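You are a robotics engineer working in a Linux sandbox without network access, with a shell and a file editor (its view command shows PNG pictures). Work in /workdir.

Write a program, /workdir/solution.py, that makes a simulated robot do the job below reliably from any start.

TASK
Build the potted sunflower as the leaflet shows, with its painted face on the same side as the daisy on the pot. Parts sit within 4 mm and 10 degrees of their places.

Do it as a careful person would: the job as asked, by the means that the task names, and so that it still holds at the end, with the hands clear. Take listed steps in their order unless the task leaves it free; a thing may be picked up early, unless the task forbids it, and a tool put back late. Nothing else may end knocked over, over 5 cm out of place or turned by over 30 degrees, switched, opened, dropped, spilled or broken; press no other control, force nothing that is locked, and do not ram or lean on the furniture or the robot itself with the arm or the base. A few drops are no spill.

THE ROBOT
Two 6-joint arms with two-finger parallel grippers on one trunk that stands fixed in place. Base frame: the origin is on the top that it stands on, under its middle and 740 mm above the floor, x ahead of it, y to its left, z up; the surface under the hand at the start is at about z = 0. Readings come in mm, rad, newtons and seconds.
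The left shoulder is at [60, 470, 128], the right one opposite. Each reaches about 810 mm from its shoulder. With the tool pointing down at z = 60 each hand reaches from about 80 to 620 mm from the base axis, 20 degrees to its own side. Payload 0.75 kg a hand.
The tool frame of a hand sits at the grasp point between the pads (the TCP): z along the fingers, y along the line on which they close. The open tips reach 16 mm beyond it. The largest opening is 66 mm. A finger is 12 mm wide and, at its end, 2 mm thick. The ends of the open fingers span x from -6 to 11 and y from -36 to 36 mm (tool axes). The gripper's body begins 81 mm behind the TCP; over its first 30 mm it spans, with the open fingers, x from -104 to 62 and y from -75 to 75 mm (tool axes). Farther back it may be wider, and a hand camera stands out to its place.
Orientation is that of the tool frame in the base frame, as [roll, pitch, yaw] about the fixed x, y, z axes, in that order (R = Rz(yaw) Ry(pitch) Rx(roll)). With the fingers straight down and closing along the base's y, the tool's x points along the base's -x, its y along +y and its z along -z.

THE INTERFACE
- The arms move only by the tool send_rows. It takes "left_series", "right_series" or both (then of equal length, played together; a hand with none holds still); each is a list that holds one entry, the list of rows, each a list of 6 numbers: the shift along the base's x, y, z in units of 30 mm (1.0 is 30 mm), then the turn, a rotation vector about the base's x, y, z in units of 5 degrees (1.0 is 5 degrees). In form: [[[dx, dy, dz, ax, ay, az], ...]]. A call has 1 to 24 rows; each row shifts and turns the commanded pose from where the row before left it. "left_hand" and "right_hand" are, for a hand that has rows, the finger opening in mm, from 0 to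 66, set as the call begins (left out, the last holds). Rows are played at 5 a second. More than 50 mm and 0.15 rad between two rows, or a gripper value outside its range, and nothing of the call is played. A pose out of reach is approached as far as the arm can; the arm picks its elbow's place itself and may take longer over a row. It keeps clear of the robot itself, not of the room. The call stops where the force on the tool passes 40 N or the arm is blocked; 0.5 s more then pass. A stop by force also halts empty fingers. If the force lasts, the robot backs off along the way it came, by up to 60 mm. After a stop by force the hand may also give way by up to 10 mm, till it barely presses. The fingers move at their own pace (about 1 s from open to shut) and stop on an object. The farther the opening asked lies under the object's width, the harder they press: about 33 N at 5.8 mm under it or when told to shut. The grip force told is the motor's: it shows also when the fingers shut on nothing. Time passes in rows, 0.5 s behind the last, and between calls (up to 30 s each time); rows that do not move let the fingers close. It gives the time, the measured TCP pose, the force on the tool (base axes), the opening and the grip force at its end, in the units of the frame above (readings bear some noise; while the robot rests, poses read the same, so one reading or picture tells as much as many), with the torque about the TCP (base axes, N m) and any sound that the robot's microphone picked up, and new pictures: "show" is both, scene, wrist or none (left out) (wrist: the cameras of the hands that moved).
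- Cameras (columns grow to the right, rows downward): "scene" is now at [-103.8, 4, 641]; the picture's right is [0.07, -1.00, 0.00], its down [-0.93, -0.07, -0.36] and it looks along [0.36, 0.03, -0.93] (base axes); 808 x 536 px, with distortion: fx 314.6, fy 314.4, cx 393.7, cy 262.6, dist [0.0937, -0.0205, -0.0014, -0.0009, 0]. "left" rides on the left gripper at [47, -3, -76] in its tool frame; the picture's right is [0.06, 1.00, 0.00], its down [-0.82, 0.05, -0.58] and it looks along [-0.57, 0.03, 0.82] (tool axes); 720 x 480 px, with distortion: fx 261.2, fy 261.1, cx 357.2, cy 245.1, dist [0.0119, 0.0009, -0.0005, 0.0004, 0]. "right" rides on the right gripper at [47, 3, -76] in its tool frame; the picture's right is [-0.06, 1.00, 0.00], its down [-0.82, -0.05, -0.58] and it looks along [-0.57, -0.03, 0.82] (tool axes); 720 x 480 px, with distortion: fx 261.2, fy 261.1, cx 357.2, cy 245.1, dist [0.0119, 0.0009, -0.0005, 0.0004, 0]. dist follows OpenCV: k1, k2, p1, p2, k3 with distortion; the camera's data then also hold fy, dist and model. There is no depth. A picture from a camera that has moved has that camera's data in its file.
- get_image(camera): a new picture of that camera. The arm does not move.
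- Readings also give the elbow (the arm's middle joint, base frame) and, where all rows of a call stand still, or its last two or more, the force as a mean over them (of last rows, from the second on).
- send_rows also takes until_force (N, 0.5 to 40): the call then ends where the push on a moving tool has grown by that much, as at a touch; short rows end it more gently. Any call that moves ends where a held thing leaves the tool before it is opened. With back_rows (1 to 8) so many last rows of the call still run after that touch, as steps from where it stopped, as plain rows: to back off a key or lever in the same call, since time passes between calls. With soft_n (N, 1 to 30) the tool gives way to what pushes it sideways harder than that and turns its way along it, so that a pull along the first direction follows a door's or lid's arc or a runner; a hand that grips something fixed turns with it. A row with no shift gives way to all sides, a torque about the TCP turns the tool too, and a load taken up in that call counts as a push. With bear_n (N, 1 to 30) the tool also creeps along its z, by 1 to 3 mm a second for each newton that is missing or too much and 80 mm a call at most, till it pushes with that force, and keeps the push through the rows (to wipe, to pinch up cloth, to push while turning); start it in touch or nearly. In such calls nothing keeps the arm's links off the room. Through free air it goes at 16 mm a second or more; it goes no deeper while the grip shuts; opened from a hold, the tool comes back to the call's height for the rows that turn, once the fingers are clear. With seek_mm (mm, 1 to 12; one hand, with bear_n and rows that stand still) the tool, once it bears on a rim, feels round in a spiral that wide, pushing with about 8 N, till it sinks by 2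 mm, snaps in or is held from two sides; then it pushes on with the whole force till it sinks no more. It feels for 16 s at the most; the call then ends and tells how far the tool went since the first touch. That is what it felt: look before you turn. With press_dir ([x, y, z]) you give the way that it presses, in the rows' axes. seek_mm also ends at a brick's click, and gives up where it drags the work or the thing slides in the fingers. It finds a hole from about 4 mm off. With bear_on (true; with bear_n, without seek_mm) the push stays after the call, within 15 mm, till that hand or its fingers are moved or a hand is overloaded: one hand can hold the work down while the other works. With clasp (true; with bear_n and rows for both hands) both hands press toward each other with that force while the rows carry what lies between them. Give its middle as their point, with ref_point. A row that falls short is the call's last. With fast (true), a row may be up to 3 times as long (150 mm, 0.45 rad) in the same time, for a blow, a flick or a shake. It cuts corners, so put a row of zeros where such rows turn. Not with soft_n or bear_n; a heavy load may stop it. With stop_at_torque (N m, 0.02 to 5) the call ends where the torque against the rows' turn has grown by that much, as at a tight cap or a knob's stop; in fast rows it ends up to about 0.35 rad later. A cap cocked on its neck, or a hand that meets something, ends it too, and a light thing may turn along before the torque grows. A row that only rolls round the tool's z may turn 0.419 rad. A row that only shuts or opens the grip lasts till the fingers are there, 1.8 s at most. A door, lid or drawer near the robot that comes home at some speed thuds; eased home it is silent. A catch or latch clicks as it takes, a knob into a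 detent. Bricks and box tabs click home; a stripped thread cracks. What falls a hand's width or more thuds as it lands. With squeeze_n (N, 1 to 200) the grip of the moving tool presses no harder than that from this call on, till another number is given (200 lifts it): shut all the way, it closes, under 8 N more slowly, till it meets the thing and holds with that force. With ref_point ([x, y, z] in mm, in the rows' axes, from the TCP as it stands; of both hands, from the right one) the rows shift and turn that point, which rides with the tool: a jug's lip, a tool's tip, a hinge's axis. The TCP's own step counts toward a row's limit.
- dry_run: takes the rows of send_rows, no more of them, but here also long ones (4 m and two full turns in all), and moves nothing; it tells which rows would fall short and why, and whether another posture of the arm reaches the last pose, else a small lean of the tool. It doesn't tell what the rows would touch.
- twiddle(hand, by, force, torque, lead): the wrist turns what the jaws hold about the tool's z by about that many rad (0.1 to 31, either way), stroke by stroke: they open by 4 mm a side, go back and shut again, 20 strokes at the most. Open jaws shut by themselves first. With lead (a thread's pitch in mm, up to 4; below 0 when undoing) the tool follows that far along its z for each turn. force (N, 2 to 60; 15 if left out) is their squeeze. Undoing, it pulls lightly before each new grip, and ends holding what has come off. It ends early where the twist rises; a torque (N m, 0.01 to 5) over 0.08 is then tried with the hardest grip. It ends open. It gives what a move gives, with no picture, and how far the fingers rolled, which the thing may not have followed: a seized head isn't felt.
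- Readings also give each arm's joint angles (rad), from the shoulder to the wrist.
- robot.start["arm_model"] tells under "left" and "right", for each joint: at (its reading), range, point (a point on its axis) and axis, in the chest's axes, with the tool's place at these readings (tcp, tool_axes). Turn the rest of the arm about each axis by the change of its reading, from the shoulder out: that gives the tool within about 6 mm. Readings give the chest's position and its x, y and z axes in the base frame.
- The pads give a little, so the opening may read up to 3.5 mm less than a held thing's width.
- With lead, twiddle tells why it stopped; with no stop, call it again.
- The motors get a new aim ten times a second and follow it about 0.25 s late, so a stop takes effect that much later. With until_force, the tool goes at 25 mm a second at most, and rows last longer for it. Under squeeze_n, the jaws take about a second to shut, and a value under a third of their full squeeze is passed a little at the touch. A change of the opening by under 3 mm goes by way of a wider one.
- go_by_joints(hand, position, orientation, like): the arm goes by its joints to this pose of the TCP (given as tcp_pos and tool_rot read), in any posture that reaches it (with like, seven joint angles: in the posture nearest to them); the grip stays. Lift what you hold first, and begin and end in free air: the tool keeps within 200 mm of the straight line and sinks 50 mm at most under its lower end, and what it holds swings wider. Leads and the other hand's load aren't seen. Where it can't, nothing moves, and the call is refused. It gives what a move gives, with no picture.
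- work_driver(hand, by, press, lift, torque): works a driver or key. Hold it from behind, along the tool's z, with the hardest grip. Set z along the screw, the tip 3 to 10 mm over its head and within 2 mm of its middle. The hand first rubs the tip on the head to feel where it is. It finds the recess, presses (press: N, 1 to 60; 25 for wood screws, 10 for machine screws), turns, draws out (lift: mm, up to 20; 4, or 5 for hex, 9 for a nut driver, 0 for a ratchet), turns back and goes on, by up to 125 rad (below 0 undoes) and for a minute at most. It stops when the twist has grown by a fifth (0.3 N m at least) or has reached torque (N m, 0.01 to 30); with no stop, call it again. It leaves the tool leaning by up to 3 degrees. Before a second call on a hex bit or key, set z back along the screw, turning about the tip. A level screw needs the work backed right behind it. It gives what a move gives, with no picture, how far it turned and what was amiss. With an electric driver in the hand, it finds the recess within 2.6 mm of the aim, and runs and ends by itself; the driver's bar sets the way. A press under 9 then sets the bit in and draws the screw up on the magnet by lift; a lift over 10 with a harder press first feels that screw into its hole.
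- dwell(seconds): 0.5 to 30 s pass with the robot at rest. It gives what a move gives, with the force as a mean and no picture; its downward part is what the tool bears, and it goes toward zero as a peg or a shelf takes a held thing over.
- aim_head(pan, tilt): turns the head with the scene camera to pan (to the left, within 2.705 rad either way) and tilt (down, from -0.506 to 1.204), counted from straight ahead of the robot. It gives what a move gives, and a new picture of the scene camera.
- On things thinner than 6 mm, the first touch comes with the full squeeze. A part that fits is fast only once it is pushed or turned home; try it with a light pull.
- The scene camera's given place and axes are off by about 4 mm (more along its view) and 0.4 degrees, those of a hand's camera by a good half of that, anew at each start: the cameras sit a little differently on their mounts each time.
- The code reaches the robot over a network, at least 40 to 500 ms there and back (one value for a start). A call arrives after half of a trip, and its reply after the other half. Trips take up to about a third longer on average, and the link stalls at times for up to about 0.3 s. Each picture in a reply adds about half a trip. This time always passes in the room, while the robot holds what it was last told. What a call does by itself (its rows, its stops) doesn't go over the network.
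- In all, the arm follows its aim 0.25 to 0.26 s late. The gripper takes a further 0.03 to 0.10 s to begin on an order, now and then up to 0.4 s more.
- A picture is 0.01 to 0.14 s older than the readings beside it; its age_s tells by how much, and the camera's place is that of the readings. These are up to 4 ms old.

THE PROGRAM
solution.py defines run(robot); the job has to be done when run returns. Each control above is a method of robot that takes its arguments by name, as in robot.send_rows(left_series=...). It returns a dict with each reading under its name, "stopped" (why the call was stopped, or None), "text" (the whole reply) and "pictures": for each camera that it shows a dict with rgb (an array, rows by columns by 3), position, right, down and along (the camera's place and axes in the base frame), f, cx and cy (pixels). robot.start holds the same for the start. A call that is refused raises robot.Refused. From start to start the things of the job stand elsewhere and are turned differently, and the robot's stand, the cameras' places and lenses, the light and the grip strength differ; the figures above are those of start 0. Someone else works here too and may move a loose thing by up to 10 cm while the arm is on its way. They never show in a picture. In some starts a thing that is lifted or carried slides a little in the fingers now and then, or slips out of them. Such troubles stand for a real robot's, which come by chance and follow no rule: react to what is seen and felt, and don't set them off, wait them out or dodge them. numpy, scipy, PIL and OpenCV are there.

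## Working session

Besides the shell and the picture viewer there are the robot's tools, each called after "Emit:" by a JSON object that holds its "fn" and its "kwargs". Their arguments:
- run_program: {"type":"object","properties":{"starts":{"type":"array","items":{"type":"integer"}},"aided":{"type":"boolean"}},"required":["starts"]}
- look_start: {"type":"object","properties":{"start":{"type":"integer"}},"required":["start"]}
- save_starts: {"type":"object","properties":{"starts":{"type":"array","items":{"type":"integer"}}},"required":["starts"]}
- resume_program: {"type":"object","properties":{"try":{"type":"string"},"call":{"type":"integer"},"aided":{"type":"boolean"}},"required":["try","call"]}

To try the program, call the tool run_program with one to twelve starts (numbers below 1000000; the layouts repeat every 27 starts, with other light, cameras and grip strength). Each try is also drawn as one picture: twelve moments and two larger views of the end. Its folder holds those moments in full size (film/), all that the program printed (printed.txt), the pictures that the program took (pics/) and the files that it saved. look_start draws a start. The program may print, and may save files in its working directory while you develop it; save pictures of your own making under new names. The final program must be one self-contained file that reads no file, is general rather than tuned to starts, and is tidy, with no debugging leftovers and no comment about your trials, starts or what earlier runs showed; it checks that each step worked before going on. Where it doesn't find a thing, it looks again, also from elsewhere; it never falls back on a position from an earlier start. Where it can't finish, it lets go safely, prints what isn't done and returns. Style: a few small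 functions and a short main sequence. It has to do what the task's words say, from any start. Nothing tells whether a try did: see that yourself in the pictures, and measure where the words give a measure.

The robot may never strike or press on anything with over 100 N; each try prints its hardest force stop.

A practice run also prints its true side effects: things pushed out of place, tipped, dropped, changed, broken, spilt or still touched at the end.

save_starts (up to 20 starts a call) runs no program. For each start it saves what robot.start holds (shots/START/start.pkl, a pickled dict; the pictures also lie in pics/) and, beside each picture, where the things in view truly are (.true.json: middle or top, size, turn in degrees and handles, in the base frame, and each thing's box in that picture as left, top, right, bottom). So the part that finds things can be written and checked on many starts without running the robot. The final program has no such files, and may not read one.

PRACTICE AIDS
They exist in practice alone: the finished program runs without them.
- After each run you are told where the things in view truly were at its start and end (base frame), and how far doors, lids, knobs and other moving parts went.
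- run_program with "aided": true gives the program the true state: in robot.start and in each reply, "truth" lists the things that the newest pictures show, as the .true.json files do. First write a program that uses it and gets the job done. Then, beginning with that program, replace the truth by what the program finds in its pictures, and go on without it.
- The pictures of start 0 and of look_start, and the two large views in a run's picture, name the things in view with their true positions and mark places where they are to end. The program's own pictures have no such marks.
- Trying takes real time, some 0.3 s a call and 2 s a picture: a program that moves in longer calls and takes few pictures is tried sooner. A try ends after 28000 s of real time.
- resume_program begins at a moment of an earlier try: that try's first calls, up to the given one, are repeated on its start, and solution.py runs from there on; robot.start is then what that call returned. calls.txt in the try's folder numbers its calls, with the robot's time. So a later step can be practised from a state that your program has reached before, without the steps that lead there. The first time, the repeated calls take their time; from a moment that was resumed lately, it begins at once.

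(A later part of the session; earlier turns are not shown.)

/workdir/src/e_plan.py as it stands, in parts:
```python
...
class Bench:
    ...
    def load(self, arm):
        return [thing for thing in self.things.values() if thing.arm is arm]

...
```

Emit:
{"fn": "run_program", "kwargs": {"starts": [54,55,56,57,58,60], "aided": true}}

```text
start 54: the program ran to its end; ended at 1324 s after 504 calls; force stops 0; side effects: pf clip on the floor; picture: runs/028_start54/film.png
truly, at the start (base frame, mm): daisy pot middle [147.0, 35.0, 36.0], turned -111.0 degrees; square stem middle [198.0, -115.0, 86.0], turned -90.0 degrees; leaf pair middle [263.0, -324.0, 16.0], turned -53.0 degrees; disc clip middle [3.0, -158.0, 21.0], turned 25.0 degrees; sunflower disc middle [163.0, 242.0, 70.0], turned -67.0 degrees; sunflower leaflet middle [383.0, 70.0, 133.0], turned -83.0 degrees; sunflower disc holder middle [165.0, 243.0, 16.0], turned -67.0 degrees; flower parts board middle [148.0, -170.0, 20.0], turned -90.0 degrees
truly, at the end (base frame, mm): daisy pot middle [86.0, 100.0, 36.0], turned -109.0 degrees; square stem middle [86.0, 101.0, 112.0], turned 69.0 degrees; leaf pair middle [247.0, -168.0, 18.0], turned -67.0 degrees; disc clip middle [-72.0, 183.0, -727.0], turned -107.0 degrees; sunflower disc middle [163.0, 242.0, 70.0], turned -67.0 degrees; sunflower disc holder middle [165.0, 243.0, 16.0], turned -67.0 degrees; brush box middle [270.0, -723.0, 10.0], turned 1.0 degrees; flower parts board middle [146.0, -172.0, 20.0], turned -90.0 degrees; sunflower leaflet middle [383.0, 70.0, 133.0], turned -83.0 degrees
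the pot is not where it was seen
injected drop
injected drop
no grasp of the leaf pair leaves room
no grasp of the leaf pair leaves room
no grasp of the leaf pair leaves room
no grasp of the leaf pair leaves room
no grasp of the leaf pair leaves room
no grasp of the leaf pair leaves room
no grasp of the leaf pair leaves room
injected drop
the clip is not where it was seen
the clip is not where it was seen
the clip is not where it was seen
the left hand finds no place to look from
the clip is not where it was seen
the clip is not where it was seen
the clip is not where it was seen
t 1324.2 calls 504 cpu 344

start 55: the program ran to its end; ended at 1737 s after 825 calls; force stops 0; side effects: pf leaves on the floor; picture: runs/028_start55/film.png
truly, at the start (base frame, mm): daisy pot middle [124.0, 54.0, 36.0], turned -83.0 degrees; square stem middle [115.0, -124.0, 86.0], turned -80.0 degrees; leaf pair middle [7.0, -248.0, 25.0], turned -106.0 degrees; disc clip middle [42.0, -93.0, 30.0], turned 31.0 degrees; sunflower disc middle [114.0, 277.0, 70.0], turned -76.0 degrees; sunflower leaflet middle [337.0, 88.0, 133.0], turned -97.0 degrees; flower parts board middle [75.0, -186.0, 20.0], turned -80.0 degrees; sunflower disc holder middle [117.0, 278.0, 16.0], turned -76.0 degrees
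truly, at the end (base frame, mm): daisy pot middle [124.0, 54.0, 36.0], turned -83.0 degrees; square stem middle [123.0, 54.0, 112.0], turned 7.0 degrees; leaf pair middle [-251.0, 379.0, -724.0], turned 177.0 degrees; disc clip middle [121.0, 53.0, 192.0], turned -83.0 degrees; sunflower disc middle [114.0, 277.0, 70.0], turned -76.0 degrees; sunflower disc holder middle [117.0, 278.0, 16.0], turned -76.0 degrees; brush box middle [220.0, -723.0, 10.0], turned 1.0 degrees; sunflower leaflet middle [337.0, 88.0, 133.0], turned -97.0 degrees; flower parts board middle [75.0, -191.0, 20.0], turned -81.0 degrees
injected drop
another grasp of the stem is needed
another grasp of the stem is needed
another grasp of the stem is needed
injected drop
not to be seen: leaf pair
not to be seen: leaf pair
not to be seen: leaf pair
not to be seen: leaf pair
the leaf pair is not where it was seen
the leaf pair is not where it was seen
not to be seen: leaf pair
injected drop
another grasp of the clip is needed
t 1737.4 calls 825 cpu 285

start 56: the program ran to its end; ended at 1409 s after 705 calls; force stops 0; side effects: none; picture: runs/028_start56/film.png
truly, at the start (base frame, mm): daisy pot middle [145.0, 10.0, 36.0], turned -71.0 degrees; square stem middle [177.0, -169.0, 86.0], turned -92.0 degrees; leaf pair middle [34.0, -216.0, 25.0], turned 157.0 degrees; disc clip middle [102.0, -317.0, 30.0], turned -167.0 degrees; sunflower disc middle [171.0, 165.0, 70.0], turned -75.0 degrees; sunflower leaflet middle [372.0, 92.0, 133.0], turned -99.0 degrees; sunflower disc holder middle [173.0, 165.0, 16.0], turned -75.0 degrees; flower parts board middle [125.0, -223.0, 20.0], turned -92.0 degrees
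truly, at the end (base frame, mm): daisy pot middle [145.0, 10.0, 36.0], turned -71.0 degrees; square stem middle [145.0, 9.0, 112.0], turned -161.0 degrees; leaf pair middle [266.0, -333.0, 13.0], turned -51.0 degrees; disc clip middle [145.0, 10.0, 192.0], turned -75.0 degrees; sunflower disc middle [171.0, 165.0, 70.0], turned -75.0 degrees; flower parts board middle [123.0, -226.0, 20.0], turned -92.0 degrees; sunflower leaflet middle [372.0, 92.0, 133.0], turned -99.0 degrees; sunflower disc holder middle [173.0, 165.0, 16.0], turned -75.0 degrees; brush box middle [270.0, -773.0, 10.0], turned 1.0 degrees
injected drop
another grasp of the leaf pair is needed
the leaf pair is not where it was seen
another grasp of the leaf pair is needed
the leaf pair is not where it was seen
the leaf pair is not where it was seen
the leaf pair is not where it was seen
another grasp of the leaf pair is needed
injected drop
stopped in row 1 (right hand): the held thing left the tool; the commanded pose is now the measured one
t 1408.6 calls 705 cpu 256

start 57: the program ran to its end; ended at 754 s after 409 calls; force stops 0; side effects: none; picture: runs/028_start57/film.png
truly, at the start (base frame, mm): daisy pot middle [148.0, 64.0, 36.0], turned -79.0 degrees; square stem middle [191.0, -109.0, 86.0], turned -91.0 degrees; leaf pair middle [284.0, -257.0, 16.0], turned -32.0 degrees; disc clip middle [165.0, -296.0, 21.0], turned -105.0 degrees; sunflower disc middle [122.0, 286.0, 70.0], turned -105.0 degrees; sunflower leaflet middle [362.0, 66.0, 133.0], turned -88.0 degrees; flower parts board middle [140.0, -163.0, 20.0], turned -91.0 degrees; sunflower disc holder middle [124.0, 286.0, 16.0], turned -105.0 degrees
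truly, at the end (base frame, mm): daisy pot middle [148.0, 64.0, 36.0], turned -79.0 degrees; square stem middle [149.0, 64.0, 112.0], turned 10.0 degrees; leaf pair middle [149.0, 63.0, 115.0], turned 100.0 degrees; disc clip middle [148.0, 64.0, 192.0], turned 98.0 degrees; sunflower disc middle [122.0, 286.0, 70.0], turned -105.0 degrees; sunflower disc holder middle [124.0, 286.0, 16.0], turned -105.0 degrees; brush box middle [270.0, -723.0, 10.0], turned 1.0 degrees; sunflower leaflet middle [362.0, 66.0, 133.0], turned -88.0 degrees; flower parts board middle [140.0, -164.0, 20.0], turned -91.0 degrees
injected drop
injected drop
t 753.7 calls 409 cpu 113

start 58: the program ran to its end; ended at 1252 s after 555 calls; force stops 0; side effects: none; picture: runs/028_start58/film.png
truly, at the start (base frame, mm): daisy pot middle [144.0, 3.0, 36.0], turned 0.0 degrees; square stem middle [188.0, -176.0, 86.0], turned -82.0 degrees; leaf pair middle [131.0, -291.0, 25.0], turned 104.0 degrees; disc clip middle [153.0, -101.0, 21.0], turned -166.0 degrees; sunflower disc middle [189.0, 208.0, 70.0], turned -109.0 degrees; flower parts board middle [146.0, -238.0, 20.0], turned -82.0 degrees; sunflower leaflet middle [381.0, -24.0, 133.0], turned -93.0 degrees; sunflower disc holder middle [192.0, 207.0, 16.0], turned -109.0 degrees
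truly, at the end (base frame, mm): daisy pot middle [144.0, 6.0, 36.0], turned 1.0 degrees; square stem middle [144.0, 6.0, 112.0], turned -91.0 degrees; leaf pair middle [144.0, 6.0, 115.0], turned 176.0 degrees; disc clip middle [125.0, -128.0, 14.0], turned -100.0 degrees; sunflower disc middle [189.0, 208.0, 70.0], turned -109.0 degrees; sunflower disc holder middle [192.0, 207.0, 16.0], turned -109.0 degrees; flower parts board middle [145.0, -242.0, 20.0], turned -82.0 degrees; brush box middle [270.0, -773.0, 10.0], turned 1.0 degrees
injected drop
injected drop
another grasp of the clip is needed
the clip or the stem is not where it should be
no grasp of the clip leaves room
no grasp of the clip leaves room
no grasp of the clip leaves room
the fingers met something above the clip
the fingers met something above the clip
t 1251.6 calls 555 cpu 191

start 60: the program ran to its end; ended at 1032 s after 554 calls; force stops 0; side effects: none; picture: runs/028_start60/film.png
truly, at the start (base frame, mm): daisy pot middle [163.0, 38.0, 36.0], turned 38.0 degrees; square stem middle [198.0, -115.0, 86.0], turned -90.0 degrees; leaf pair middle [128.0, -264.0, 25.0], turned 90.0 degrees; disc clip middle [0.0, -160.0, 21.0], turned 129.0 degrees; sunflower disc middle [175.0, 227.0, 70.0], turned -84.0 degrees; sunflower leaflet middle [385.0, 14.0, 133.0], turned -83.0 degrees; flower parts board middle [148.0, -170.0, 20.0], turned -90.0 degrees; sunflower disc holder middle [178.0, 227.0, 16.0], turned -84.0 degrees
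truly, at the end (base frame, mm): daisy pot middle [203.0, 82.0, 36.0], turned 37.0 degrees; square stem middle [203.0, 82.0, 112.0], turned -53.0 degrees; leaf pair middle [203.0, 82.0, 115.0], turned 31.0 degrees; disc clip middle [203.0, 82.0, 192.0], turned 37.0 degrees; sunflower disc middle [175.0, 227.0, 70.0], turned -84.0 degrees; sunflower disc holder middle [178.0, 227.0, 16.0], turned -84.0 degrees; brush box middle [270.0, -723.0, 10.0], turned 1.0 degrees; flower parts board middle [150.0, -168.0, 20.0], turned -91.0 degrees
the pot is not where it was seen
injected drop
another grasp of the leaf pair is needed
the leaf pair or the stem is not where it should be
injected drop
t 1032.3 calls 554 cpu 269
```

```bash
cd /workdir && cat > tools/brief2.sh <<'EOF'
#!/bin/bash
# like brief, with the truth just before each line
for d in "$@"; do echo "== $d"; python3 - $d <<'PY'
import sys,re,os
last=[]
for l in open(sys.argv[1]+'/log.txt'):
    if 'TRUTH' in l:
        m=re.search(r'TRUTH (.*?) \[.*-> (.*)',l); last=[x for x in last if x[0]!=m[1]]+[(m[1],m[2].replace('.0','').replace(',',''))]; continue
    if re.search(r'!!|TEXT|STOPPED|LAG|is_seated \[|VARIANT|choose_grasp|still_held|locate \[|set_down|let_go|Traceback|Error| pick \[',l) and not re.search(r'fit |!! add|!! prepare',l):
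        print(l.strip()[:int(os.environ.get('W',130))], *[f'<{a} {b}>' for a,b in last]); last=[]
PY
done
EOF
chmod +x tools/brief2.sh; tools/brief2.sh runs/028_start54 runs/028_start55
```

```text
== runs/028_start54
[22 49s] !! measure_pot Trouble('the pot is not where it was seen') <daisy pot [86 100 36] -109 0>
[97 248s] locate ['stem'] 4.2s  stem[-0.9  4.3 -1.3]y-179.7t0.0/0
[100 261s] choose_grasp ['stem'] 0.3s right width 10 back 0 worth 3 lean 15
[116 282s] pick ['stem'] 0.9s  pot[-4.2  2.1  2. ]y0.0t0.0/0 stem[-0.4  4.3 -1.4]y90.6t0.1/0 <square stem [197 -114 136] -90 0>
[118 287s] TEXT heard: thud <square stem [53 -219 18] -172 99>
[119 290s] VARIANT dropped
[119 290s] !! place Trouble('injected drop')
[119 290s] still_held [] 0.0s False
[138 334s] locate ['stem'] 3.9s  stem[ 0.1  2.  -0.9]y-128.0t81.6/99
[140 341s] choose_grasp ['stem'] 5.4s right width 10 back 4 worth 3 lean 65
[156 368s] pick ['stem'] 5.9s  pot[-4.2  2.1  2. ]y0.0t0.0/0 stem[1.  3.1 0.6]y144.7t81.0/99 <square stem [52 -220 68] -173 99>
[210 438s] let_go ['stem'] 0.0s  stem[-5.3  0.7 -1.2]y179.0t0.3/180 <square stem [86 100 112] 67 180>
[214 443s] is_seated ['stem'] 0.5s True [-0.7  0.4 -2.3] [0.4 0.2 3.5]
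[229 479s] locate ['leaf pair'] 3.8s  leaf pair[ 2.8  4.6 -0.6]y-179.8t0.2/0
[231 490s] choose_grasp ['leaf pair'] 9.1s right width 24 back 0 worth 3 lean 25
[246 520s] pick ['leaf pair'] 9.6s  stem[-4.6  1.2  0.6]y177.2t0.1/180 leaf pair[4.7 4.  0.4]y0.4t0.6/0 <leaf pair [261 -325 43] -53 0>
[248 526s] TEXT heard: thud <leaf pair [247 -168 18] -67 144>
[249 529s] VARIANT dropped
[249 529s] !! place Trouble('injected drop')
[249 529s] still_held [] 0.0s False
[267 566s] locate ['leaf pair'] 14.0s  leaf pair[0.1 4.4 1. ]y-166.4t144.5/144
[270 588s] !! choose_grasp Trouble('no grasp of the leaf pair leaves room')
[270 588s] !! pick Trouble('no grasp of the leaf pair leaves room')
[282 623s] locate ['leaf pair'] 5.4s  leaf pair[0.4 4.4 1.3]y-166.7t144.2/144
[284 632s] !! choose_grasp Trouble('no grasp of the leaf pair leaves room')
[284 632s] !! pick Trouble('no grasp of the leaf pair leaves room')
[296 668s] locate ['leaf pair'] 13.6s  leaf pair[0.4 5.  1.1]y-166.5t144.5/144
[298 687s] !! choose_grasp Trouble('no grasp of the leaf pair leaves room')
[298 687s] !! pick Trouble('no grasp of the leaf pair leaves room')
[310 728s] locate ['leaf pair'] 7.6s  leaf pair[0.5 4.5 1.7]y-166.2t144.4/144
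[312 739s] !! choose_grasp Trouble('no grasp of the leaf pair leaves room')
[312 739s] !! pick Trouble('no grasp of the leaf pair leaves room')
[323 769s] locate ['leaf pair'] 16.8s  leaf pair[0.  5.2 2.2]y-166.3t144.8/144
[325 789s] !! choose_grasp Trouble('no grasp of the leaf pair leaves room')
[325 789s] !! pick Trouble('no grasp of the leaf pair leaves room')
[337 830s] locate ['leaf pair'] 15.9s  leaf pair[0.6 5.  1.4]y-165.6t144.8/144
[340 854s] !! choose_grasp Trouble('no grasp of the leaf pair leaves room')
[340 854s] !! pick Trouble('no grasp of the leaf pair leaves room')
[351 888s] locate ['leaf pair'] 15.3s  leaf pair[0.4 5.3 1.8]y-165.9t144.7/144
[353 909s] !! choose_grasp Trouble('no grasp of the leaf pair leaves room')
[353 909s] !! pick Trouble('no grasp of the leaf pair leaves room')
[353 909s] VARIANT failed leaf pair
[364 941s] locate ['clip'] 3.8s  clip[-2.2  0.7  2.2]y0.6t0.3/0
[366 949s] choose_grasp ['clip'] 5.1s right width 15.5 back 0 worth 3 lean 20
[386 981s] pick ['clip'] 5.7s  stem[-4.6  1.2  0.6]y177.2t0.1/180 clip[-2.   2.6  2.6]y-179.7t0.3/0 <disc clip [3 -159 50] 25 0>
[388 986s] TEXT heard: thud, thud, thud <disc clip [-72 183 -727] -107 103>
[389 990s] VARIANT dropped
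[389 990s] !! place Trouble('injected drop')
[389 990s] still_held [] 0.0s False
[410 1037s] !! locate Trouble('the clip is not where it was seen')
[428 1090s] !! locate Trouble('the clip is not where it was seen')
[446 1146s] !! locate Trouble('the clip is not where it was seen')
[454 1174s] !! locate Trouble('the left hand finds no place to look from')
[466 1205s] !! locate Trouble('the clip is not where it was seen')
[484 1262s] !! locate Trouble('the clip is not where it was seen')
[502 1310s] !! locate Trouble('the clip is not where it was seen')
[502 1310s] VARIANT failed clip
== runs/028_start55
[84 216s] locate ['stem'] 3.8s  stem[-0.8 -1.6 -1.9]y179.9t0.4/0
[87 227s] choose_grasp ['stem'] 0.2s right width 10 back 0 worth 3 lean 5
[103 248s] pick ['stem'] 0.8s  pot[ 1.2 -1.6  2. ]y-0.9t0.0/0 stem[ 0.2 -1.5 -1.7]y-90.7t0.1/0 <flower parts board [75 -189 19] -80 0> <square stem [115 -123 136] -80 0>
[105 253s] TEXT heard: thud, thud <square stem [169 -14 10] -45 94>
[106 256s] VARIANT dropped
[106 256s] !! place Trouble('injected drop')
[106 256s] still_held [] 0.0s False
[122 289s] locate ['stem'] 3.5s  stem[ 0.6 -0.7 -2.2]y178.3t94.0/94
[125 301s] choose_grasp ['stem'] 13.0s right width 10 back 4 worth 3 lean 95
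[140 337s]    LAG right [ -4.    0.2   0.1  -2.5  -9.7 -11.1] [ 141.5   36.   178.2    2.4   99.7 -252.2] <square stem [168 -19 11] -46 95>
[145 342s] pick ['stem'] 13.7s  pot[ 1.2 -1.6  2. ]y-0.9t0.0/0 stem[ 0.7 -2.  -3.1]y178.5t93.1/93 <square stem [170 -15 60] -45 93>
[160 358s] let_go ['stem'] 0.0s  stem[ 0.  -3.1 -7.5]y179.0t93.1/94 <square stem [170 -13 10] -45 94>
[165 364s] set_down ['stem'] 0.6s
[165 364s] !! place Trouble('another grasp of the stem is needed')
[179 397s] locate ['stem'] 3.4s  stem[ 1.6 -0.4 -2. ]y176.9t94.2/94
[181 404s] choose_grasp ['stem'] 12.8s right width 10 back 4 worth 3 lean 100
[207 447s] pick ['stem'] 13.5s  pot[ 1.2 -1.6  2. ]y-0.9t0.0/0 stem[ 1.5 -1.  -4. ]y178.6t94.4/94 <square stem [170 -14 60] -46 94>
[221 462s] let_go ['stem'] 0.0s  stem[ 1.6 -1.3 -4.3]y179.1t94.4/94 <square stem [169 -13 12] -46 94>
[227 469s] set_down ['stem'] 0.5s
[227 469s] !! place Trouble('another grasp of the stem is needed')
[240 501s] locate ['stem'] 4.9s  stem[ 1.  -0.9 -2. ]y-91.5t94.3/94
[243 512s] choose_grasp ['stem'] 12.5s right width 10 back 0 worth 3 lean 100
[265 555s]    LAG right [ -4.    0.3   0.   -2.6  -9.2 -11.5] [ 144.5   29.8  180.3   -5.2   95.3 -244.7] <square stem [169 -13 37] -46 93>
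[268 557s] pick ['stem'] 13.3s  pot[ 1.2 -1.6  2. ]y-0.9t0.0/0 stem[ 0.5 -2.1 -2.2]y-91.2t93.6/93 <square stem [170 -13 80] -47 93>
[282 578s] let_go ['stem'] 0.0s  stem[-0.4 -1.8 -3.6]y-91.0t93.3/94 <square stem [248 -323 10] -169 94>
[285 583s] set_down ['stem'] 0.9s
[285 583s] !! place Trouble('another grasp of the stem is needed')
[299 613s] locate ['stem'] 3.5s  stem[-1.  -2.2 -1.9]y177.9t94.2/94
[301 620s] choose_grasp ['stem'] 9.5s right width 10 back 4 worth 3 lean 75
[320 652s] pick ['stem'] 9.9s  pot[ 1.2 -1.6  2. ]y-0.9t0.0/0 stem[ 0.2 -1.3  0.3]y-93.0t93.0/94 <square stem [247 -323 38] -168 94>
[356 701s] let_go ['stem'] 0.0s  stem[2.7 1.2 0.6]y-90.5t0.4/0 <square stem [124 54 117] 6 0>
[362 708s] is_seated ['stem'] 0.5s True [0.1 1.  0.1] [-0.3  0.1  1. ]
[381 761s] locate ['leaf pair'] 3.9s  leaf pair[-2.6 -0.1 -1.6]y179.2t0.3/0
[384 772s] choose_grasp ['leaf pair'] 10.0s right width 24 back 4 worth 3 lean 10
[401 806s] pick ['leaf pair'] 10.7s  stem[ 0.7 -0.7  0.7]y-91.5t0.1/0 leaf pair[-2.5  0.  -0.8]y178.8t0.4/0 <leaf pair [7 -252 52] -107 0>
[403 812s] TEXT heard: thud, thud, thud <leaf pair [-252 379 -724] 177 5>
[404 815s] VARIANT dropped <leaf pair [-251 379 -724] 177 0>
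[404 815s] !! place Trouble('injected drop')
[404 815s] still_held [] 0.0s False
[448 911s] !! survey Trouble('not to be seen: leaf pair')
[490 1004s] !! survey Trouble('not to be seen: leaf pair')
[530 1106s] !! survey Trouble('not to be seen: leaf pair')
[568 1192s] !! survey Trouble('not to be seen: leaf pair')
[590 1244s] !! locate Trouble('the leaf pair is not where it was seen')
[613 1298s] !! locate Trouble('the leaf pair is not where it was seen')
[652 1393s] !! survey Trouble('not to be seen: leaf pair')
[652 1393s] VARIANT failed leaf pair
[663 1417s] locate ['clip'] 3.6s  clip[-0.6 -1.1  1.9]y-0.6t0.8/0
[665 1425s] choose_grasp ['clip'] 8.0s right width 15.5 back 0 worth 3 lean 40
[681 1454s] pick ['clip'] 8.7s  stem[ 0.7 -0.7  0.7]y-91.5t0.1/0 clip[-1.6 -1.3  2.1]y179.2t0.8/0 <disc clip [43 -99 57] 30 0>
[683 1459s] TEXT heard: thud <disc clip [26 -124 30] -131 180>
[684 1462s] VARIANT dropped
[684 1462s] !! place Trouble('injected drop')
[684 1462s] still_held [] 0.0s False
[702 1498s] locate ['clip'] 3.6s  clip[ 0.2 -1.1  1.7]y-149.7t178.8/180
[704 1507s] choose_grasp ['clip'] 5.3s right width 25.8 back 3 worth 1.5 lean 120
[720 1534s] pick ['clip'] 5.8s  stem[ 0.7 -0.7  0.7]y-91.5t0.1/0 clip[-0.4 -2.3  2.4]y52.6t178.0/180 <disc clip [25 -124 59] -131 180>
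[733 1585s] let_go ['clip'] 0.0s  clip[-2.4 -2.4  0.8]y-179.7t90.0/90 <disc clip [273 -309 20] 167 90>
[737 1590s] set_down ['clip'] 37.4s
[737 1590s] !! place Trouble('another grasp of the clip is needed')
[750 1618s] locate ['clip'] 4.4s  clip[-2.1 -3.4 -0.1]y1.5t102.3/103 <disc clip [350 -376 13] 70 103>
[752 1627s] choose_grasp ['clip'] 4.5s right width 25.8 back 3 worth 1.5 lean 55
[774 1658s] pick ['clip'] 5.1s  stem[ 0.7 -0.7  0.7]y-91.5t0.1/0 clip[ 1.5 -1.1  0.5]y8.2t104.8/98 <disc clip [346 -382 42] 62 98>
[814 1716s] let_go ['clip'] 0.0s  clip[ 1.2 -2.7  1. ]y-0.5t0.8/0 <disc clip [125 54 195] -86 0>
[821 1724s] is_seated ['clip'] 0.5s True [ 1.8 -1.4  0.4] [ 0.4 -0.3  2.1] <disc clip [121 53 192] -83 1>
```

```bash
cd /workdir && tools/brief2.sh runs/028_start56 runs/028_start57 runs/028_start58 runs/028_start60
```

```text
== runs/028_start56
[79 189s] locate ['stem'] 3.4s  stem[ 2.   1.7 -1.3]y90.8t0.3/0
[81 198s] choose_grasp ['stem'] 0.1s right width 10 back 0 worth 3 lean 0
[97 218s] pick ['stem'] 0.7s  pot[1.7 0.7 2. ]y0.4t0.0/0 stem[ 2.4  2.7 -1.2]y90.4t0.7/0 <square stem [176 -171 136] -92 0>
[133 268s] let_go ['stem'] 0.0s  stem[ 1.3 -0.1 -1.9]y89.9t0.3/0 <square stem [145 9 112] -162 1>
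[139 275s] is_seated ['stem'] 0.5s True [ 0.6  0.2 -0.3] [ 0.1 -0.4  0.9]
[156 320s] locate ['leaf pair'] 4.2s  leaf pair[ 3.8  0.9 -1.9]y-0.5t0.4/0
[158 328s] choose_grasp ['leaf pair'] 2.1s right width 24 back 4 worth 3 lean 25
[173 351s] pick ['leaf pair'] 2.7s  stem[ 1.   1.3 -1.4]y89.5t0.1/0 leaf pair[ 2.9  1.7 -1.7]y-179.6t0.5/0 <leaf pair [33 -220 52] 156 0>
[175 356s] TEXT heard: thud <leaf pair [169 -54 54] -83 139>
[176 359s] VARIANT dropped
[176 359s] !! place Trouble('injected drop')
[176 359s] still_held [] 0.0s False
[199 410s] locate ['leaf pair'] 7.4s  leaf pair[2.  1.3 1.2]y-163.8t139.5/139
[201 424s] choose_grasp ['leaf pair'] 8.6s right width 24 back 0 worth 3 lean 150
[226 461s] pick ['leaf pair'] 9.4s  stem[ 1.   2.3 -1.4]y89.5t0.1/0 leaf pair[1.1 2.1 1.9]y-163.9t139.3/139 <leaf pair [168 -56 173] -83 139>
[254 489s] let_go ['leaf pair'] 0.0s  leaf pair[1.5 1.6 1.6]y-163.9t139.0/139 <leaf pair [166 -56 54] -82 139>
[258 494s] set_down ['leaf pair'] 1.4s
[258 494s] !! place Trouble('another grasp of the leaf pair is needed')
[278 547s] !! locate Trouble('the leaf pair is not where it was seen')
[297 608s] locate ['leaf pair'] 6.5s  leaf pair[1.5 1.1 1. ]y15.8t139.4/139
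[300 624s] choose_grasp ['leaf pair'] 10.0s right width 24 back 0 worth 3 lean 130
[329 666s] pick ['leaf pair'] 11.3s  stem[ 1.   2.3 -1.4]y89.5t0.1/0 leaf pair[ 3.2  0.3 -0.7]y-4.0t139.6/141 <leaf pair [165 -54 176] -64 141>
[355 692s] let_go ['leaf pair'] 0.0s  leaf pair[ 1.1  2.5 12.8]y-13.6t138.9/140 <leaf pair [168 -55 54] -56 140>
[359 697s] set_down ['leaf pair'] 0.9s
[359 697s] !! place Trouble('another grasp of the leaf pair is needed')
[372 726s] !! locate Trouble('the leaf pair is not where it was seen')
[396 806s] !! locate Trouble('the leaf pair is not where it was seen')
[413 854s] !! locate Trouble('the leaf pair is not where it was seen')
[457 978s] locate ['leaf pair'] 11.8s  leaf pair[2.3 0.9 1.1]y-20.1t139.7/140
[459 994s] choose_grasp ['leaf pair'] 11.9s right width 24 back 0 worth 3 lean 145
[489 1039s] pick ['leaf pair'] 12.6s  stem[ 1.   1.3 -1.4]y89.5t0.1/0 leaf pair[2.2 1.5 1.2]y-33.8t140.0/138 <leaf pair [170 -56 173] -43 138>
[500 1064s] let_go ['leaf pair'] 0.0s  leaf pair[2.  2.2 3.1]y168.9t132.4/121 <leaf pair [267 -334 16] -49 123>
[512 1076s] set_down ['leaf pair'] 10.6s <leaf pair [267 -333 13] -51 135>
[512 1076s] !! place Trouble('another grasp of the leaf pair is needed')
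[512 1076s] VARIANT failed leaf pair
[527 1116s] locate ['clip'] 3.4s  clip[3.8 2.4 1.7]y179.9t0.7/0
[530 1128s] choose_grasp ['clip'] 4.4s right width 15.5 back 0 worth 3 lean 25
[555 1159s] pick ['clip'] 5.0s  stem[ 1.   1.3 -1.4]y89.5t0.1/0 clip[2.8 1.9 2. ]y-179.6t0.6/0 <disc clip [101 -320 58] -168 0>
[557 1164s] TEXT heard: thud <disc clip [361 -213 13] -44 103>
[558 1167s] VARIANT dropped
[558 1167s] !! place Trouble('injected drop')
[558 1167s] still_held [] 0.0s False
[575 1203s] locate ['clip'] 4.0s  clip[2.6 3.1 2.8]y179.3t101.6/103
[577 1211s] choose_grasp ['clip'] 4.0s right width 25.8 back 3 worth 1.5 lean 70
[590 1233s] STOPPED stopped in row 1 (right hand): the held thing left the tool; the commanded pose is now the measured one <disc clip [354 -214 13] -33 103>
[590 1233s] !! pick Trouble('stopped in row 1 (right hand): the held thing left the tool; the commanded pose is now the measured o
[590 1233s] still_held [] 0.0s False
[606 1264s] locate ['clip'] 7.2s  clip[2.9 2.4 2.2]y179.8t101.0/103
[608 1276s] choose_grasp ['clip'] 4.5s right width 25.8 back 3 worth 1.5 lean 90
[627 1302s] pick ['clip'] 5.1s  stem[ 1.   1.3 -1.4]y89.5t0.1/0 clip[3.8 2.1 4.3]y-3.1t101.0/103 <disc clip [355 -212 82] -33 103>
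[694 1386s] let_go ['clip'] 0.0s  clip[ 0.3  0.2 -0.7]y1.2t0.8/0 <disc clip [144 9 196] -73 1>
[700 1393s] is_seated ['clip'] 0.5s True [-1.8  2.2  2. ] [ 0.   0.3 -2.5]
== runs/028_start57
[85 215s] locate ['stem'] 3.7s  stem[ 8.9  2.5 -1.6]y179.8t0.3/0
[87 223s] choose_grasp ['stem'] 0.4s right width 10 back 0 worth 3 lean 10
[104 245s] pick ['stem'] 1.0s  pot[8.5 1.9 2. ]y0.2t0.0/0 stem[ 8.5  2.7 -1.9]y-89.3t0.3/0 <flower parts board [139 -167 20] -92 0> <square stem [192 -109 137] -92 0>
[150 312s] let_go ['stem'] 0.0s  stem[ 6.7  2.1 -0.6]y-88.7t0.2/0 <square stem [148 63 115] 10 0>
[155 318s] is_seated ['stem'] 0.5s True [ 0.1 -0.2  0.6] [-0.2  0.   0.4]
[171 362s] locate ['leaf pair'] 15.1s  leaf pair[ 9.8  3.3 -1.5]y-179.3t0.2/0 <leaf pair [287 -330 16] -31 0>
[173 380s] choose_grasp ['leaf pair'] 1.8s right width 24 back 4 worth 3 lean 25
[188 398s] pick ['leaf pair'] 2.4s  stem[ 6.9  2.6 -0.8]y-89.3t0.1/0 leaf pair[10.4  2.8 -1. ]y180.0t0.3/0 <leaf pair [286 -330 46] -30 0>
[190 403s] TEXT heard: thud <leaf pair [263 -313 16] 67 0> <disc clip [163 -292 21] -109 0>
[191 406s] VARIANT dropped
[191 406s] !! place Trouble('injected drop')
[191 406s] still_held [] 0.0s False
[208 439s] locate ['leaf pair'] 3.3s  leaf pair[10.4  2.8 -1.1]y0.6t0.1/0
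[210 446s] choose_grasp ['leaf pair'] 1.6s right width 24 back 4 worth 3 lean 25
[228 467s] pick ['leaf pair'] 2.2s  stem[ 6.9  2.6 -0.8]y-89.3t0.1/0 leaf pair[11.   2.3  0.3]y-179.7t0.4/0 <leaf pair [264 -314 43] 67 0>
[284 532s] let_go ['leaf pair'] 0.0s  leaf pair[ 8.3  2.4 -1.6]y179.9t0.6/0 <leaf pair [149 63 116] 101 0>
[288 537s] is_seated ['leaf pair'] 0.5s True [ 0.1 -0.2 -0.9] [ 0.  -0.1  0.3]
[304 572s] locate ['clip'] 3.6s  clip[9.4 3.8 0.7]y-179.4t0.8/0
[306 581s] choose_grasp ['clip'] 5.0s right width 15.5 back 0 worth 3 lean 15
[322 603s] pick ['clip'] 5.4s  stem[ 6.9  2.6 -0.8]y-90.3t0.1/0 clip[9.7 2.4 1.4]y0.4t1.0/1 <disc clip [164 -293 52] -109 1>
[324 608s] TEXT heard: thud <disc clip [197 -179 30] -101 0>
[325 610s] VARIANT dropped
[325 610s] !! place Trouble('injected drop')
[325 610s] still_held [] 0.0s False
[342 643s] locate ['clip'] 3.3s  clip[8.7 2.9 0.7]y-179.1t0.3/0
[344 653s] choose_grasp ['clip'] 6.6s right width 15.5 back 0 worth 3 lean 15
[359 677s] pick ['clip'] 7.2s  stem[ 6.9  2.6 -0.8]y-90.3t0.1/0 clip[9.2 2.9 1.2]y-178.6t0.5/0 <disc clip [198 -180 59] -102 0>
[400 734s] let_go ['clip'] 0.0s  clip[7.8 3.4 0.4]y-179.3t0.6/0 <disc clip [147 64 194] 98 1>
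[404 739s] is_seated ['clip'] 0.5s True [-0.3 -0.1 -0.6] [0.1 0.4 0.1]
== runs/028_start58
[80 214s] locate ['stem'] 4.0s  stem[1.9 3.2 1.7]y90.9t0.3/0
[82 221s] choose_grasp ['stem'] 0.1s right width 10 back 0 worth 3 lean 0
[99 246s] pick ['stem'] 0.7s  pot[1.  2.2 2. ]y1.1t0.0/0 stem[2.  2.9 0.2]y90.9t0.6/0 <leaf pair [129 -296 25] 104 0> <flower parts board [144 -242 20] -82 0> <square stem [187 -176 136] -82 0>
[147 325s] let_go ['stem'] 0.0s  stem[-0.1  2.5 -1.1]y91.1t0.6/0 <square stem [144 3 118] -90 0>
[152 332s] is_seated ['stem'] 0.5s True [ 0.1 -0.1  0.3] [-0.2 -0.2 -0.3]
[169 375s] locate ['leaf pair'] 4.0s  leaf pair[ 3.9  3.  -0.3]y0.2t0.2/0
[171 385s] choose_grasp ['leaf pair'] 10.3s right width 24 back 4 worth 3 lean 10
[186 418s] pick ['leaf pair'] 10.9s  stem[-0.5  1.9 -1.2]y91.0t0.2/0 leaf pair[4.2 2.1 0.8]y0.0t0.6/0 <leaf pair [130 -295 52] 103 0>
[188 423s] TEXT heard: thud <leaf pair [129 -122 18] 121 16>
[189 426s] VARIANT dropped
[189 426s] !! place Trouble('injected drop')
[189 426s] still_held [] 0.0s False
[206 467s] locate ['leaf pair'] 3.8s  leaf pair[ 2.4  2.7 -0.8]y0.6t15.9/16 <disc clip [225 -98 21] -169 0>
[208 475s] choose_grasp ['leaf pair'] 10.7s right width 24 back 4 worth 3 lean 30
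[226 511s] pick ['leaf pair'] 11.4s  stem[-0.5  1.9 -1.2]y91.0t0.2/0 leaf pair[ 1.7  2.2 -0. ]y-179.9t16.2/16 <leaf pair [131 -122 67] 121 16>
[273 583s] let_go ['leaf pair'] 0.0s  leaf pair[-0.6  2.5 -1.1]y-179.4t0.3/0 <leaf pair [144 2 120] -179 0>
[282 594s] is_seated ['leaf pair'] 0.5s True [-0.6 -0.2  0.5] [-0.1 -0.   0.2]
[298 639s] locate ['clip'] 3.6s  clip[1.4 3.4 1.2]y-179.9t1.2/0
[300 649s] choose_grasp ['clip'] 5.9s right width 15.5 back 0 worth 3 lean 0
[318 683s] pick ['clip'] 6.6s  stem[-0.5  1.9 -1.2]y90.0t0.2/0 clip[2.6 4.3 2.4]y-179.0t0.8/0 <disc clip [226 -99 52] -169 0>
[320 688s] TEXT heard: thud <disc clip [176 -60 13] -101 103>
[321 691s] VARIANT dropped
[321 691s] !! place Trouble('injected drop')
[321 691s] still_held [] 0.0s False
[340 735s] locate ['clip'] 5.0s  clip[ 1.1  2.8 -0.2]y1.5t100.9/103
[342 745s] choose_grasp ['clip'] 6.6s right width 25.8 back 3 worth 1.5 lean 105
[364 783s] pick ['clip'] 7.3s  stem[-0.5 -0.1 -1.2]y90.0t0.2/0 clip[-0.7  3.6  1.9]y1.5t101.7/103 <daisy pot [144 6 36] 1 0> <square stem [144 5 112] -89 0> <leaf pair [144 6 115] -180 0> <disc clip [176 -58 106] -100 103>
[373 797s] let_go ['clip'] 0.0s  clip[58.1 41.3 71.2]y177.3t101.9/103 <disc clip [118 -94 13] 83 103>
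[376 802s] set_down ['clip'] 1.1s
[376 802s] !! place Trouble('another grasp of the clip is needed')
[390 838s] locate ['clip'] 4.3s  clip[1.4 2.7 0.7]y-0.5t103.1/103
[392 846s] choose_grasp ['clip'] 6.1s right width 25.8 back 3 worth 1.5 lean 90
[411 882s] pick ['clip'] 6.7s  stem[-0.5 -0.1 -1.2]y90.0t0.2/0 clip[1.9 3.  0.5]y178.7t103.8/103 <disc clip [118 -92 44] 85 103>
[448 947s] let_go ['clip'] 0.0s  clip[1.3 2.  0.5]y-178.7t0.5/0 <disc clip [144 5 192] -178 1>
[455 956s] TEXT heard: thud <leaf pair [144 6 115] 176 0> <disc clip [125 -128 14] -100 88>
[456 957s] !! sight_in Trouble('the clip or the stem is not where it should be')
[456 957s] !! is_seated Trouble('the clip or the stem is not where it should be')
[472 1003s] locate ['clip'] 8.1s  clip[2.4 2.9 1.7]y165.5t89.8/88
[474 1016s] !! choose_grasp Trouble('no grasp of the clip leaves room')
[474 1016s] !! pick Trouble('no grasp of the clip leaves room')
[486 1051s] locate ['clip'] 3.9s  clip[2.9 2.7 1. ]y163.4t88.9/88
[488 1059s] !! choose_grasp Trouble('no grasp of the clip leaves room')
[488 1059s] !! pick Trouble('no grasp of the clip leaves room')
[500 1095s] locate ['clip'] 3.3s  clip[2.9 3.  1.1]y162.5t88.8/88
[502 1103s] !! choose_grasp Trouble('no grasp of the clip leaves room')
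[502 1103s] !! pick Trouble('no grasp of the clip leaves room')
[513 1135s] locate ['clip'] 3.5s  clip[3.6 2.7 1.1]y163.4t89.2/88
[516 1147s] choose_grasp ['clip'] 6.4s right width 25.8 back 3 worth 1.5 lean 65
[524 1169s] !! pick Trouble('the fingers met something above the clip')
[541 1210s] locate ['clip'] 3.7s  clip[3.2 2.9 1.8]y164.0t88.5/88
[543 1220s] choose_grasp ['clip'] 5.0s right width 25.8 back 3 worth 1.5 lean 65
[550 1239s] !! pick Trouble('the fingers met something above the clip')
[550 1239s] VARIANT failed clip
== runs/028_start60
[21 46s] !! measure_pot Trouble('the pot is not where it was seen') <daisy pot [202 82 36] 37 0>
[100 234s] locate ['stem'] 2.6s  stem[-2.5 -0.4 -1.6]y91.5t0.5/0
[102 240s] choose_grasp ['stem'] 0.4s right width 10 back 0 worth 3 lean 20
[118 259s] pick ['stem'] 0.9s  pot[-3.8  0.1  2. ]y0.0t0.0/0 stem[-0.8  1.4 -0.2]y90.2t0.6/0 <square stem [196 -115 136] -89 0>
[165 314s] let_go ['stem'] 0.0s  stem[-2.9  1.4 -2.5]y90.0t0.3/0 <square stem [202 82 112] -54 0>
[170 320s] is_seated ['stem'] 0.5s True [0.2 0.2 0.5] [ 0.1 -0.  -0.7]
[188 370s] locate ['leaf pair'] 3.3s  leaf pair[-1.2  0.5  0.3]y0.2t0.1/0
[190 379s] choose_grasp ['leaf pair'] 8.4s right width 24 back 0 worth 3 lean 25
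[207 406s] pick ['leaf pair'] 9.0s  stem[-4.  -0.1 -1.3]y91.2t0.2/0 leaf pair[-2.   1.9  0.7]y178.5t0.7/0 <leaf pair [126 -267 53] 92 1>
[210 413s] VARIANT dropped <leaf pair [66 -180 18] 143 144>
[210 413s] !! place Trouble('injected drop')
[210 413s] still_held [] 0.0s False
[227 448s] locate ['leaf pair'] 13.6s  leaf pair[-2.1  0.7  2.3]y-168.1t144.4/144
[229 465s] choose_grasp ['leaf pair'] 10.0s right width 2.5 back 3 worth 2 lean 92
[248 502s] pick ['leaf pair'] 11.2s  stem[-4.  -0.1 -1.3]y91.2t0.2/0 leaf pair[-4.5  1.6  5.7]y-169.3t144.9/144 <flower parts board [148 -168 20] -91 0> <leaf pair [68 -176 67] 144 144>
[261 550s] let_go ['leaf pair'] 0.0s  leaf pair[-3.4  2.1 -0.2]y-176.9t79.3/80 <leaf pair [211 -33 14] 8 80>
[265 554s] set_down ['leaf pair'] 79.0s
[265 554s] !! place Trouble('another grasp of the leaf pair is needed')
[280 588s] locate ['leaf pair'] 3.5s  leaf pair[-3.8  0.8  0.3]y-179.3t80.3/80
[282 595s] choose_grasp ['leaf pair'] 10.8s right width 2.5 back 3 worth 2 lean 80
[305 630s] pick ['leaf pair'] 11.5s  stem[-4.  -0.1 -1.3]y91.2t0.2/0 leaf pair[ -9.2 -20.6  -2.9]y0.8t80.4/81 <leaf pair [210 -35 43] 6 81>
[315 654s] !! sight_in Trouble('the leaf pair or the stem is not where it should be') <leaf pair [211 86 241] 35 1>
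[315 654s] !! place Trouble('the leaf pair or the stem is not where it should be')
[315 654s] still_held [] 0.0s False
[336 696s] locate ['leaf pair'] 16.5s  leaf pair[-4.  -1.3 -3.7]y-0.3t16.1/15 <leaf pair [105 29 18] 17 15>
[338 716s] choose_grasp ['leaf pair'] 13.0s left width 24 back 0 worth 3 lean 15
[371 762s] pick ['leaf pair'] 13.9s  stem[-5.  -0.1 -1.3]y90.2t0.2/0 leaf pair[-7.9  0.7 -1.2]y1.9t15.1/37 <leaf pair [110 27 128] 15 37>
[428 822s] let_go ['leaf pair'] 0.0s  leaf pair[-2.2  1.9 -2.2]y3.2t0.4/2 <leaf pair [201 82 115] 33 3>
[439 832s] is_seated ['leaf pair'] 0.6s True [0.  0.3 2.6] [ 0.7 -0.2 -6.5] <leaf pair [203 82 115] 31 0>
[454 862s] locate ['clip'] 3.1s  clip[-2.9 -0.1  4.6]y0.3t0.8/0
[456 868s] choose_grasp ['clip'] 6.8s right width 15.5 back 0 worth 3 lean 25
[473 894s] pick ['clip'] 7.3s  stem[-5.  -0.1 -1.3]y90.2t0.2/0 clip[-3.   0.5  5.6]y0.8t1.0/0 <disc clip [-2 -160 50] 129 0>
[475 899s] TEXT heard: thud <disc clip [164 -158 28] 148 71>
[476 901s] VARIANT dropped
[476 901s] !! place Trouble('injected drop')
[476 901s] still_held [] 0.0s False
[493 928s] locate ['clip'] 3.6s  clip[-3.2  1.5  1.8]y0.1t71.3/71
[495 935s] choose_grasp ['clip'] 7.3s right width 15.5 back 0 worth 3 lean 35
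[511 960s] pick ['clip'] 7.9s  stem[-5.  -0.1 -1.3]y90.2t0.2/0 clip[-3.8  2.   5.4]y0.8t70.0/67 <disc clip [164 -158 64] 147 67>
[544 1012s] let_go ['clip'] 0.0s  clip[-3.3  0.4  0.6]y0.8t0.6/0 <disc clip [203 82 193] 37 1>
[549 1017s] is_seated ['clip'] 0.5s True [-0.1  0.1 -0.6] [-0.6  0.6  0.2]
```

```bash
cd /workdir && python3 - <<'EOF'
import pickle,numpy as np
for d,cs in (('028_start54',(117,247,387)),('028_start55',(104,402,682)),('028_start56',(174,556)),('028_start57',(189,323)),('028_start58',(187,319)),('028_start60',(208,474))):
    R=pickle.load(open(f'runs/{d}/log.pkl','rb'))
    for c in cs: print(d,c,[np.round(R[k]['right_tcp_pos']).tolist() for k in (c-1,c,c+1)])
for d,c in (('027_start37',186),('023_start39',295)):
    R=pickle.load(open(f'runs/{d}/log.pkl','rb')); print(d,[np.round(R[k]['right_tcp_pos']).tolist() for k in (c-1,c)])
EOF
```

```text
028_start54 117 [[205.0, -117.0, 170.0], [225.0, -121.0, 303.0], [225.0, -120.0, 303.0]]
028_start54 247 [[261.0, -328.0, 48.0], [299.0, -138.0, 198.0], [301.0, -138.0, 198.0]]
028_start54 387 [[2.0, -162.0, 67.0], [-10.0, -165.0, 344.0], [-12.0, -166.0, 345.0]]
028_start55 104 [[110.0, -123.0, 174.0], [114.0, -63.0, 279.0], [115.0, -62.0, 279.0]]
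028_start55 402 [[-4.0, -253.0, 62.0], [-13.0, -250.0, 274.0], [-12.0, -249.0, 274.0]]
028_start55 682 [[35.0, -106.0, 75.0], [78.0, -54.0, 226.0], [78.0, -53.0, 227.0]]
028_start56 174 [[35.0, -224.0, 58.0], [155.0, -20.0, 279.0], [154.0, -19.0, 278.0]]
028_start56 556 [[111.0, -323.0, 78.0], [168.0, -100.0, 241.0], [169.0, -100.0, 242.0]]
028_start57 189 [[292.0, -338.0, 56.0], [200.0, -302.0, 236.0], [200.0, -300.0, 236.0]]
028_start57 323 [[168.0, -300.0, 69.0], [202.0, -188.0, 166.0], [202.0, -187.0, 166.0]]
028_start58 187 [[132.0, -299.0, 61.0], [168.0, -172.0, 164.0], [169.0, -172.0, 165.0]]
028_start58 319 [[226.0, -104.0, 70.0], [189.0, -130.0, 261.0], [188.0, -130.0, 264.0]]
028_start60 208 [[119.0, -269.0, 58.0], [142.0, -129.0, 120.0], [143.0, -128.0, 121.0]]
028_start60 474 [[2.0, -164.0, 74.0], [17.0, -145.0, 184.0], [17.0, -145.0, 185.0]]
027_start37 [[234.0, -258.0, 62.0], [262.0, -270.0, 227.0]]
023_start39 [[79.0, -159.0, 74.0], [146.0, 25.0, 236.0]]
```

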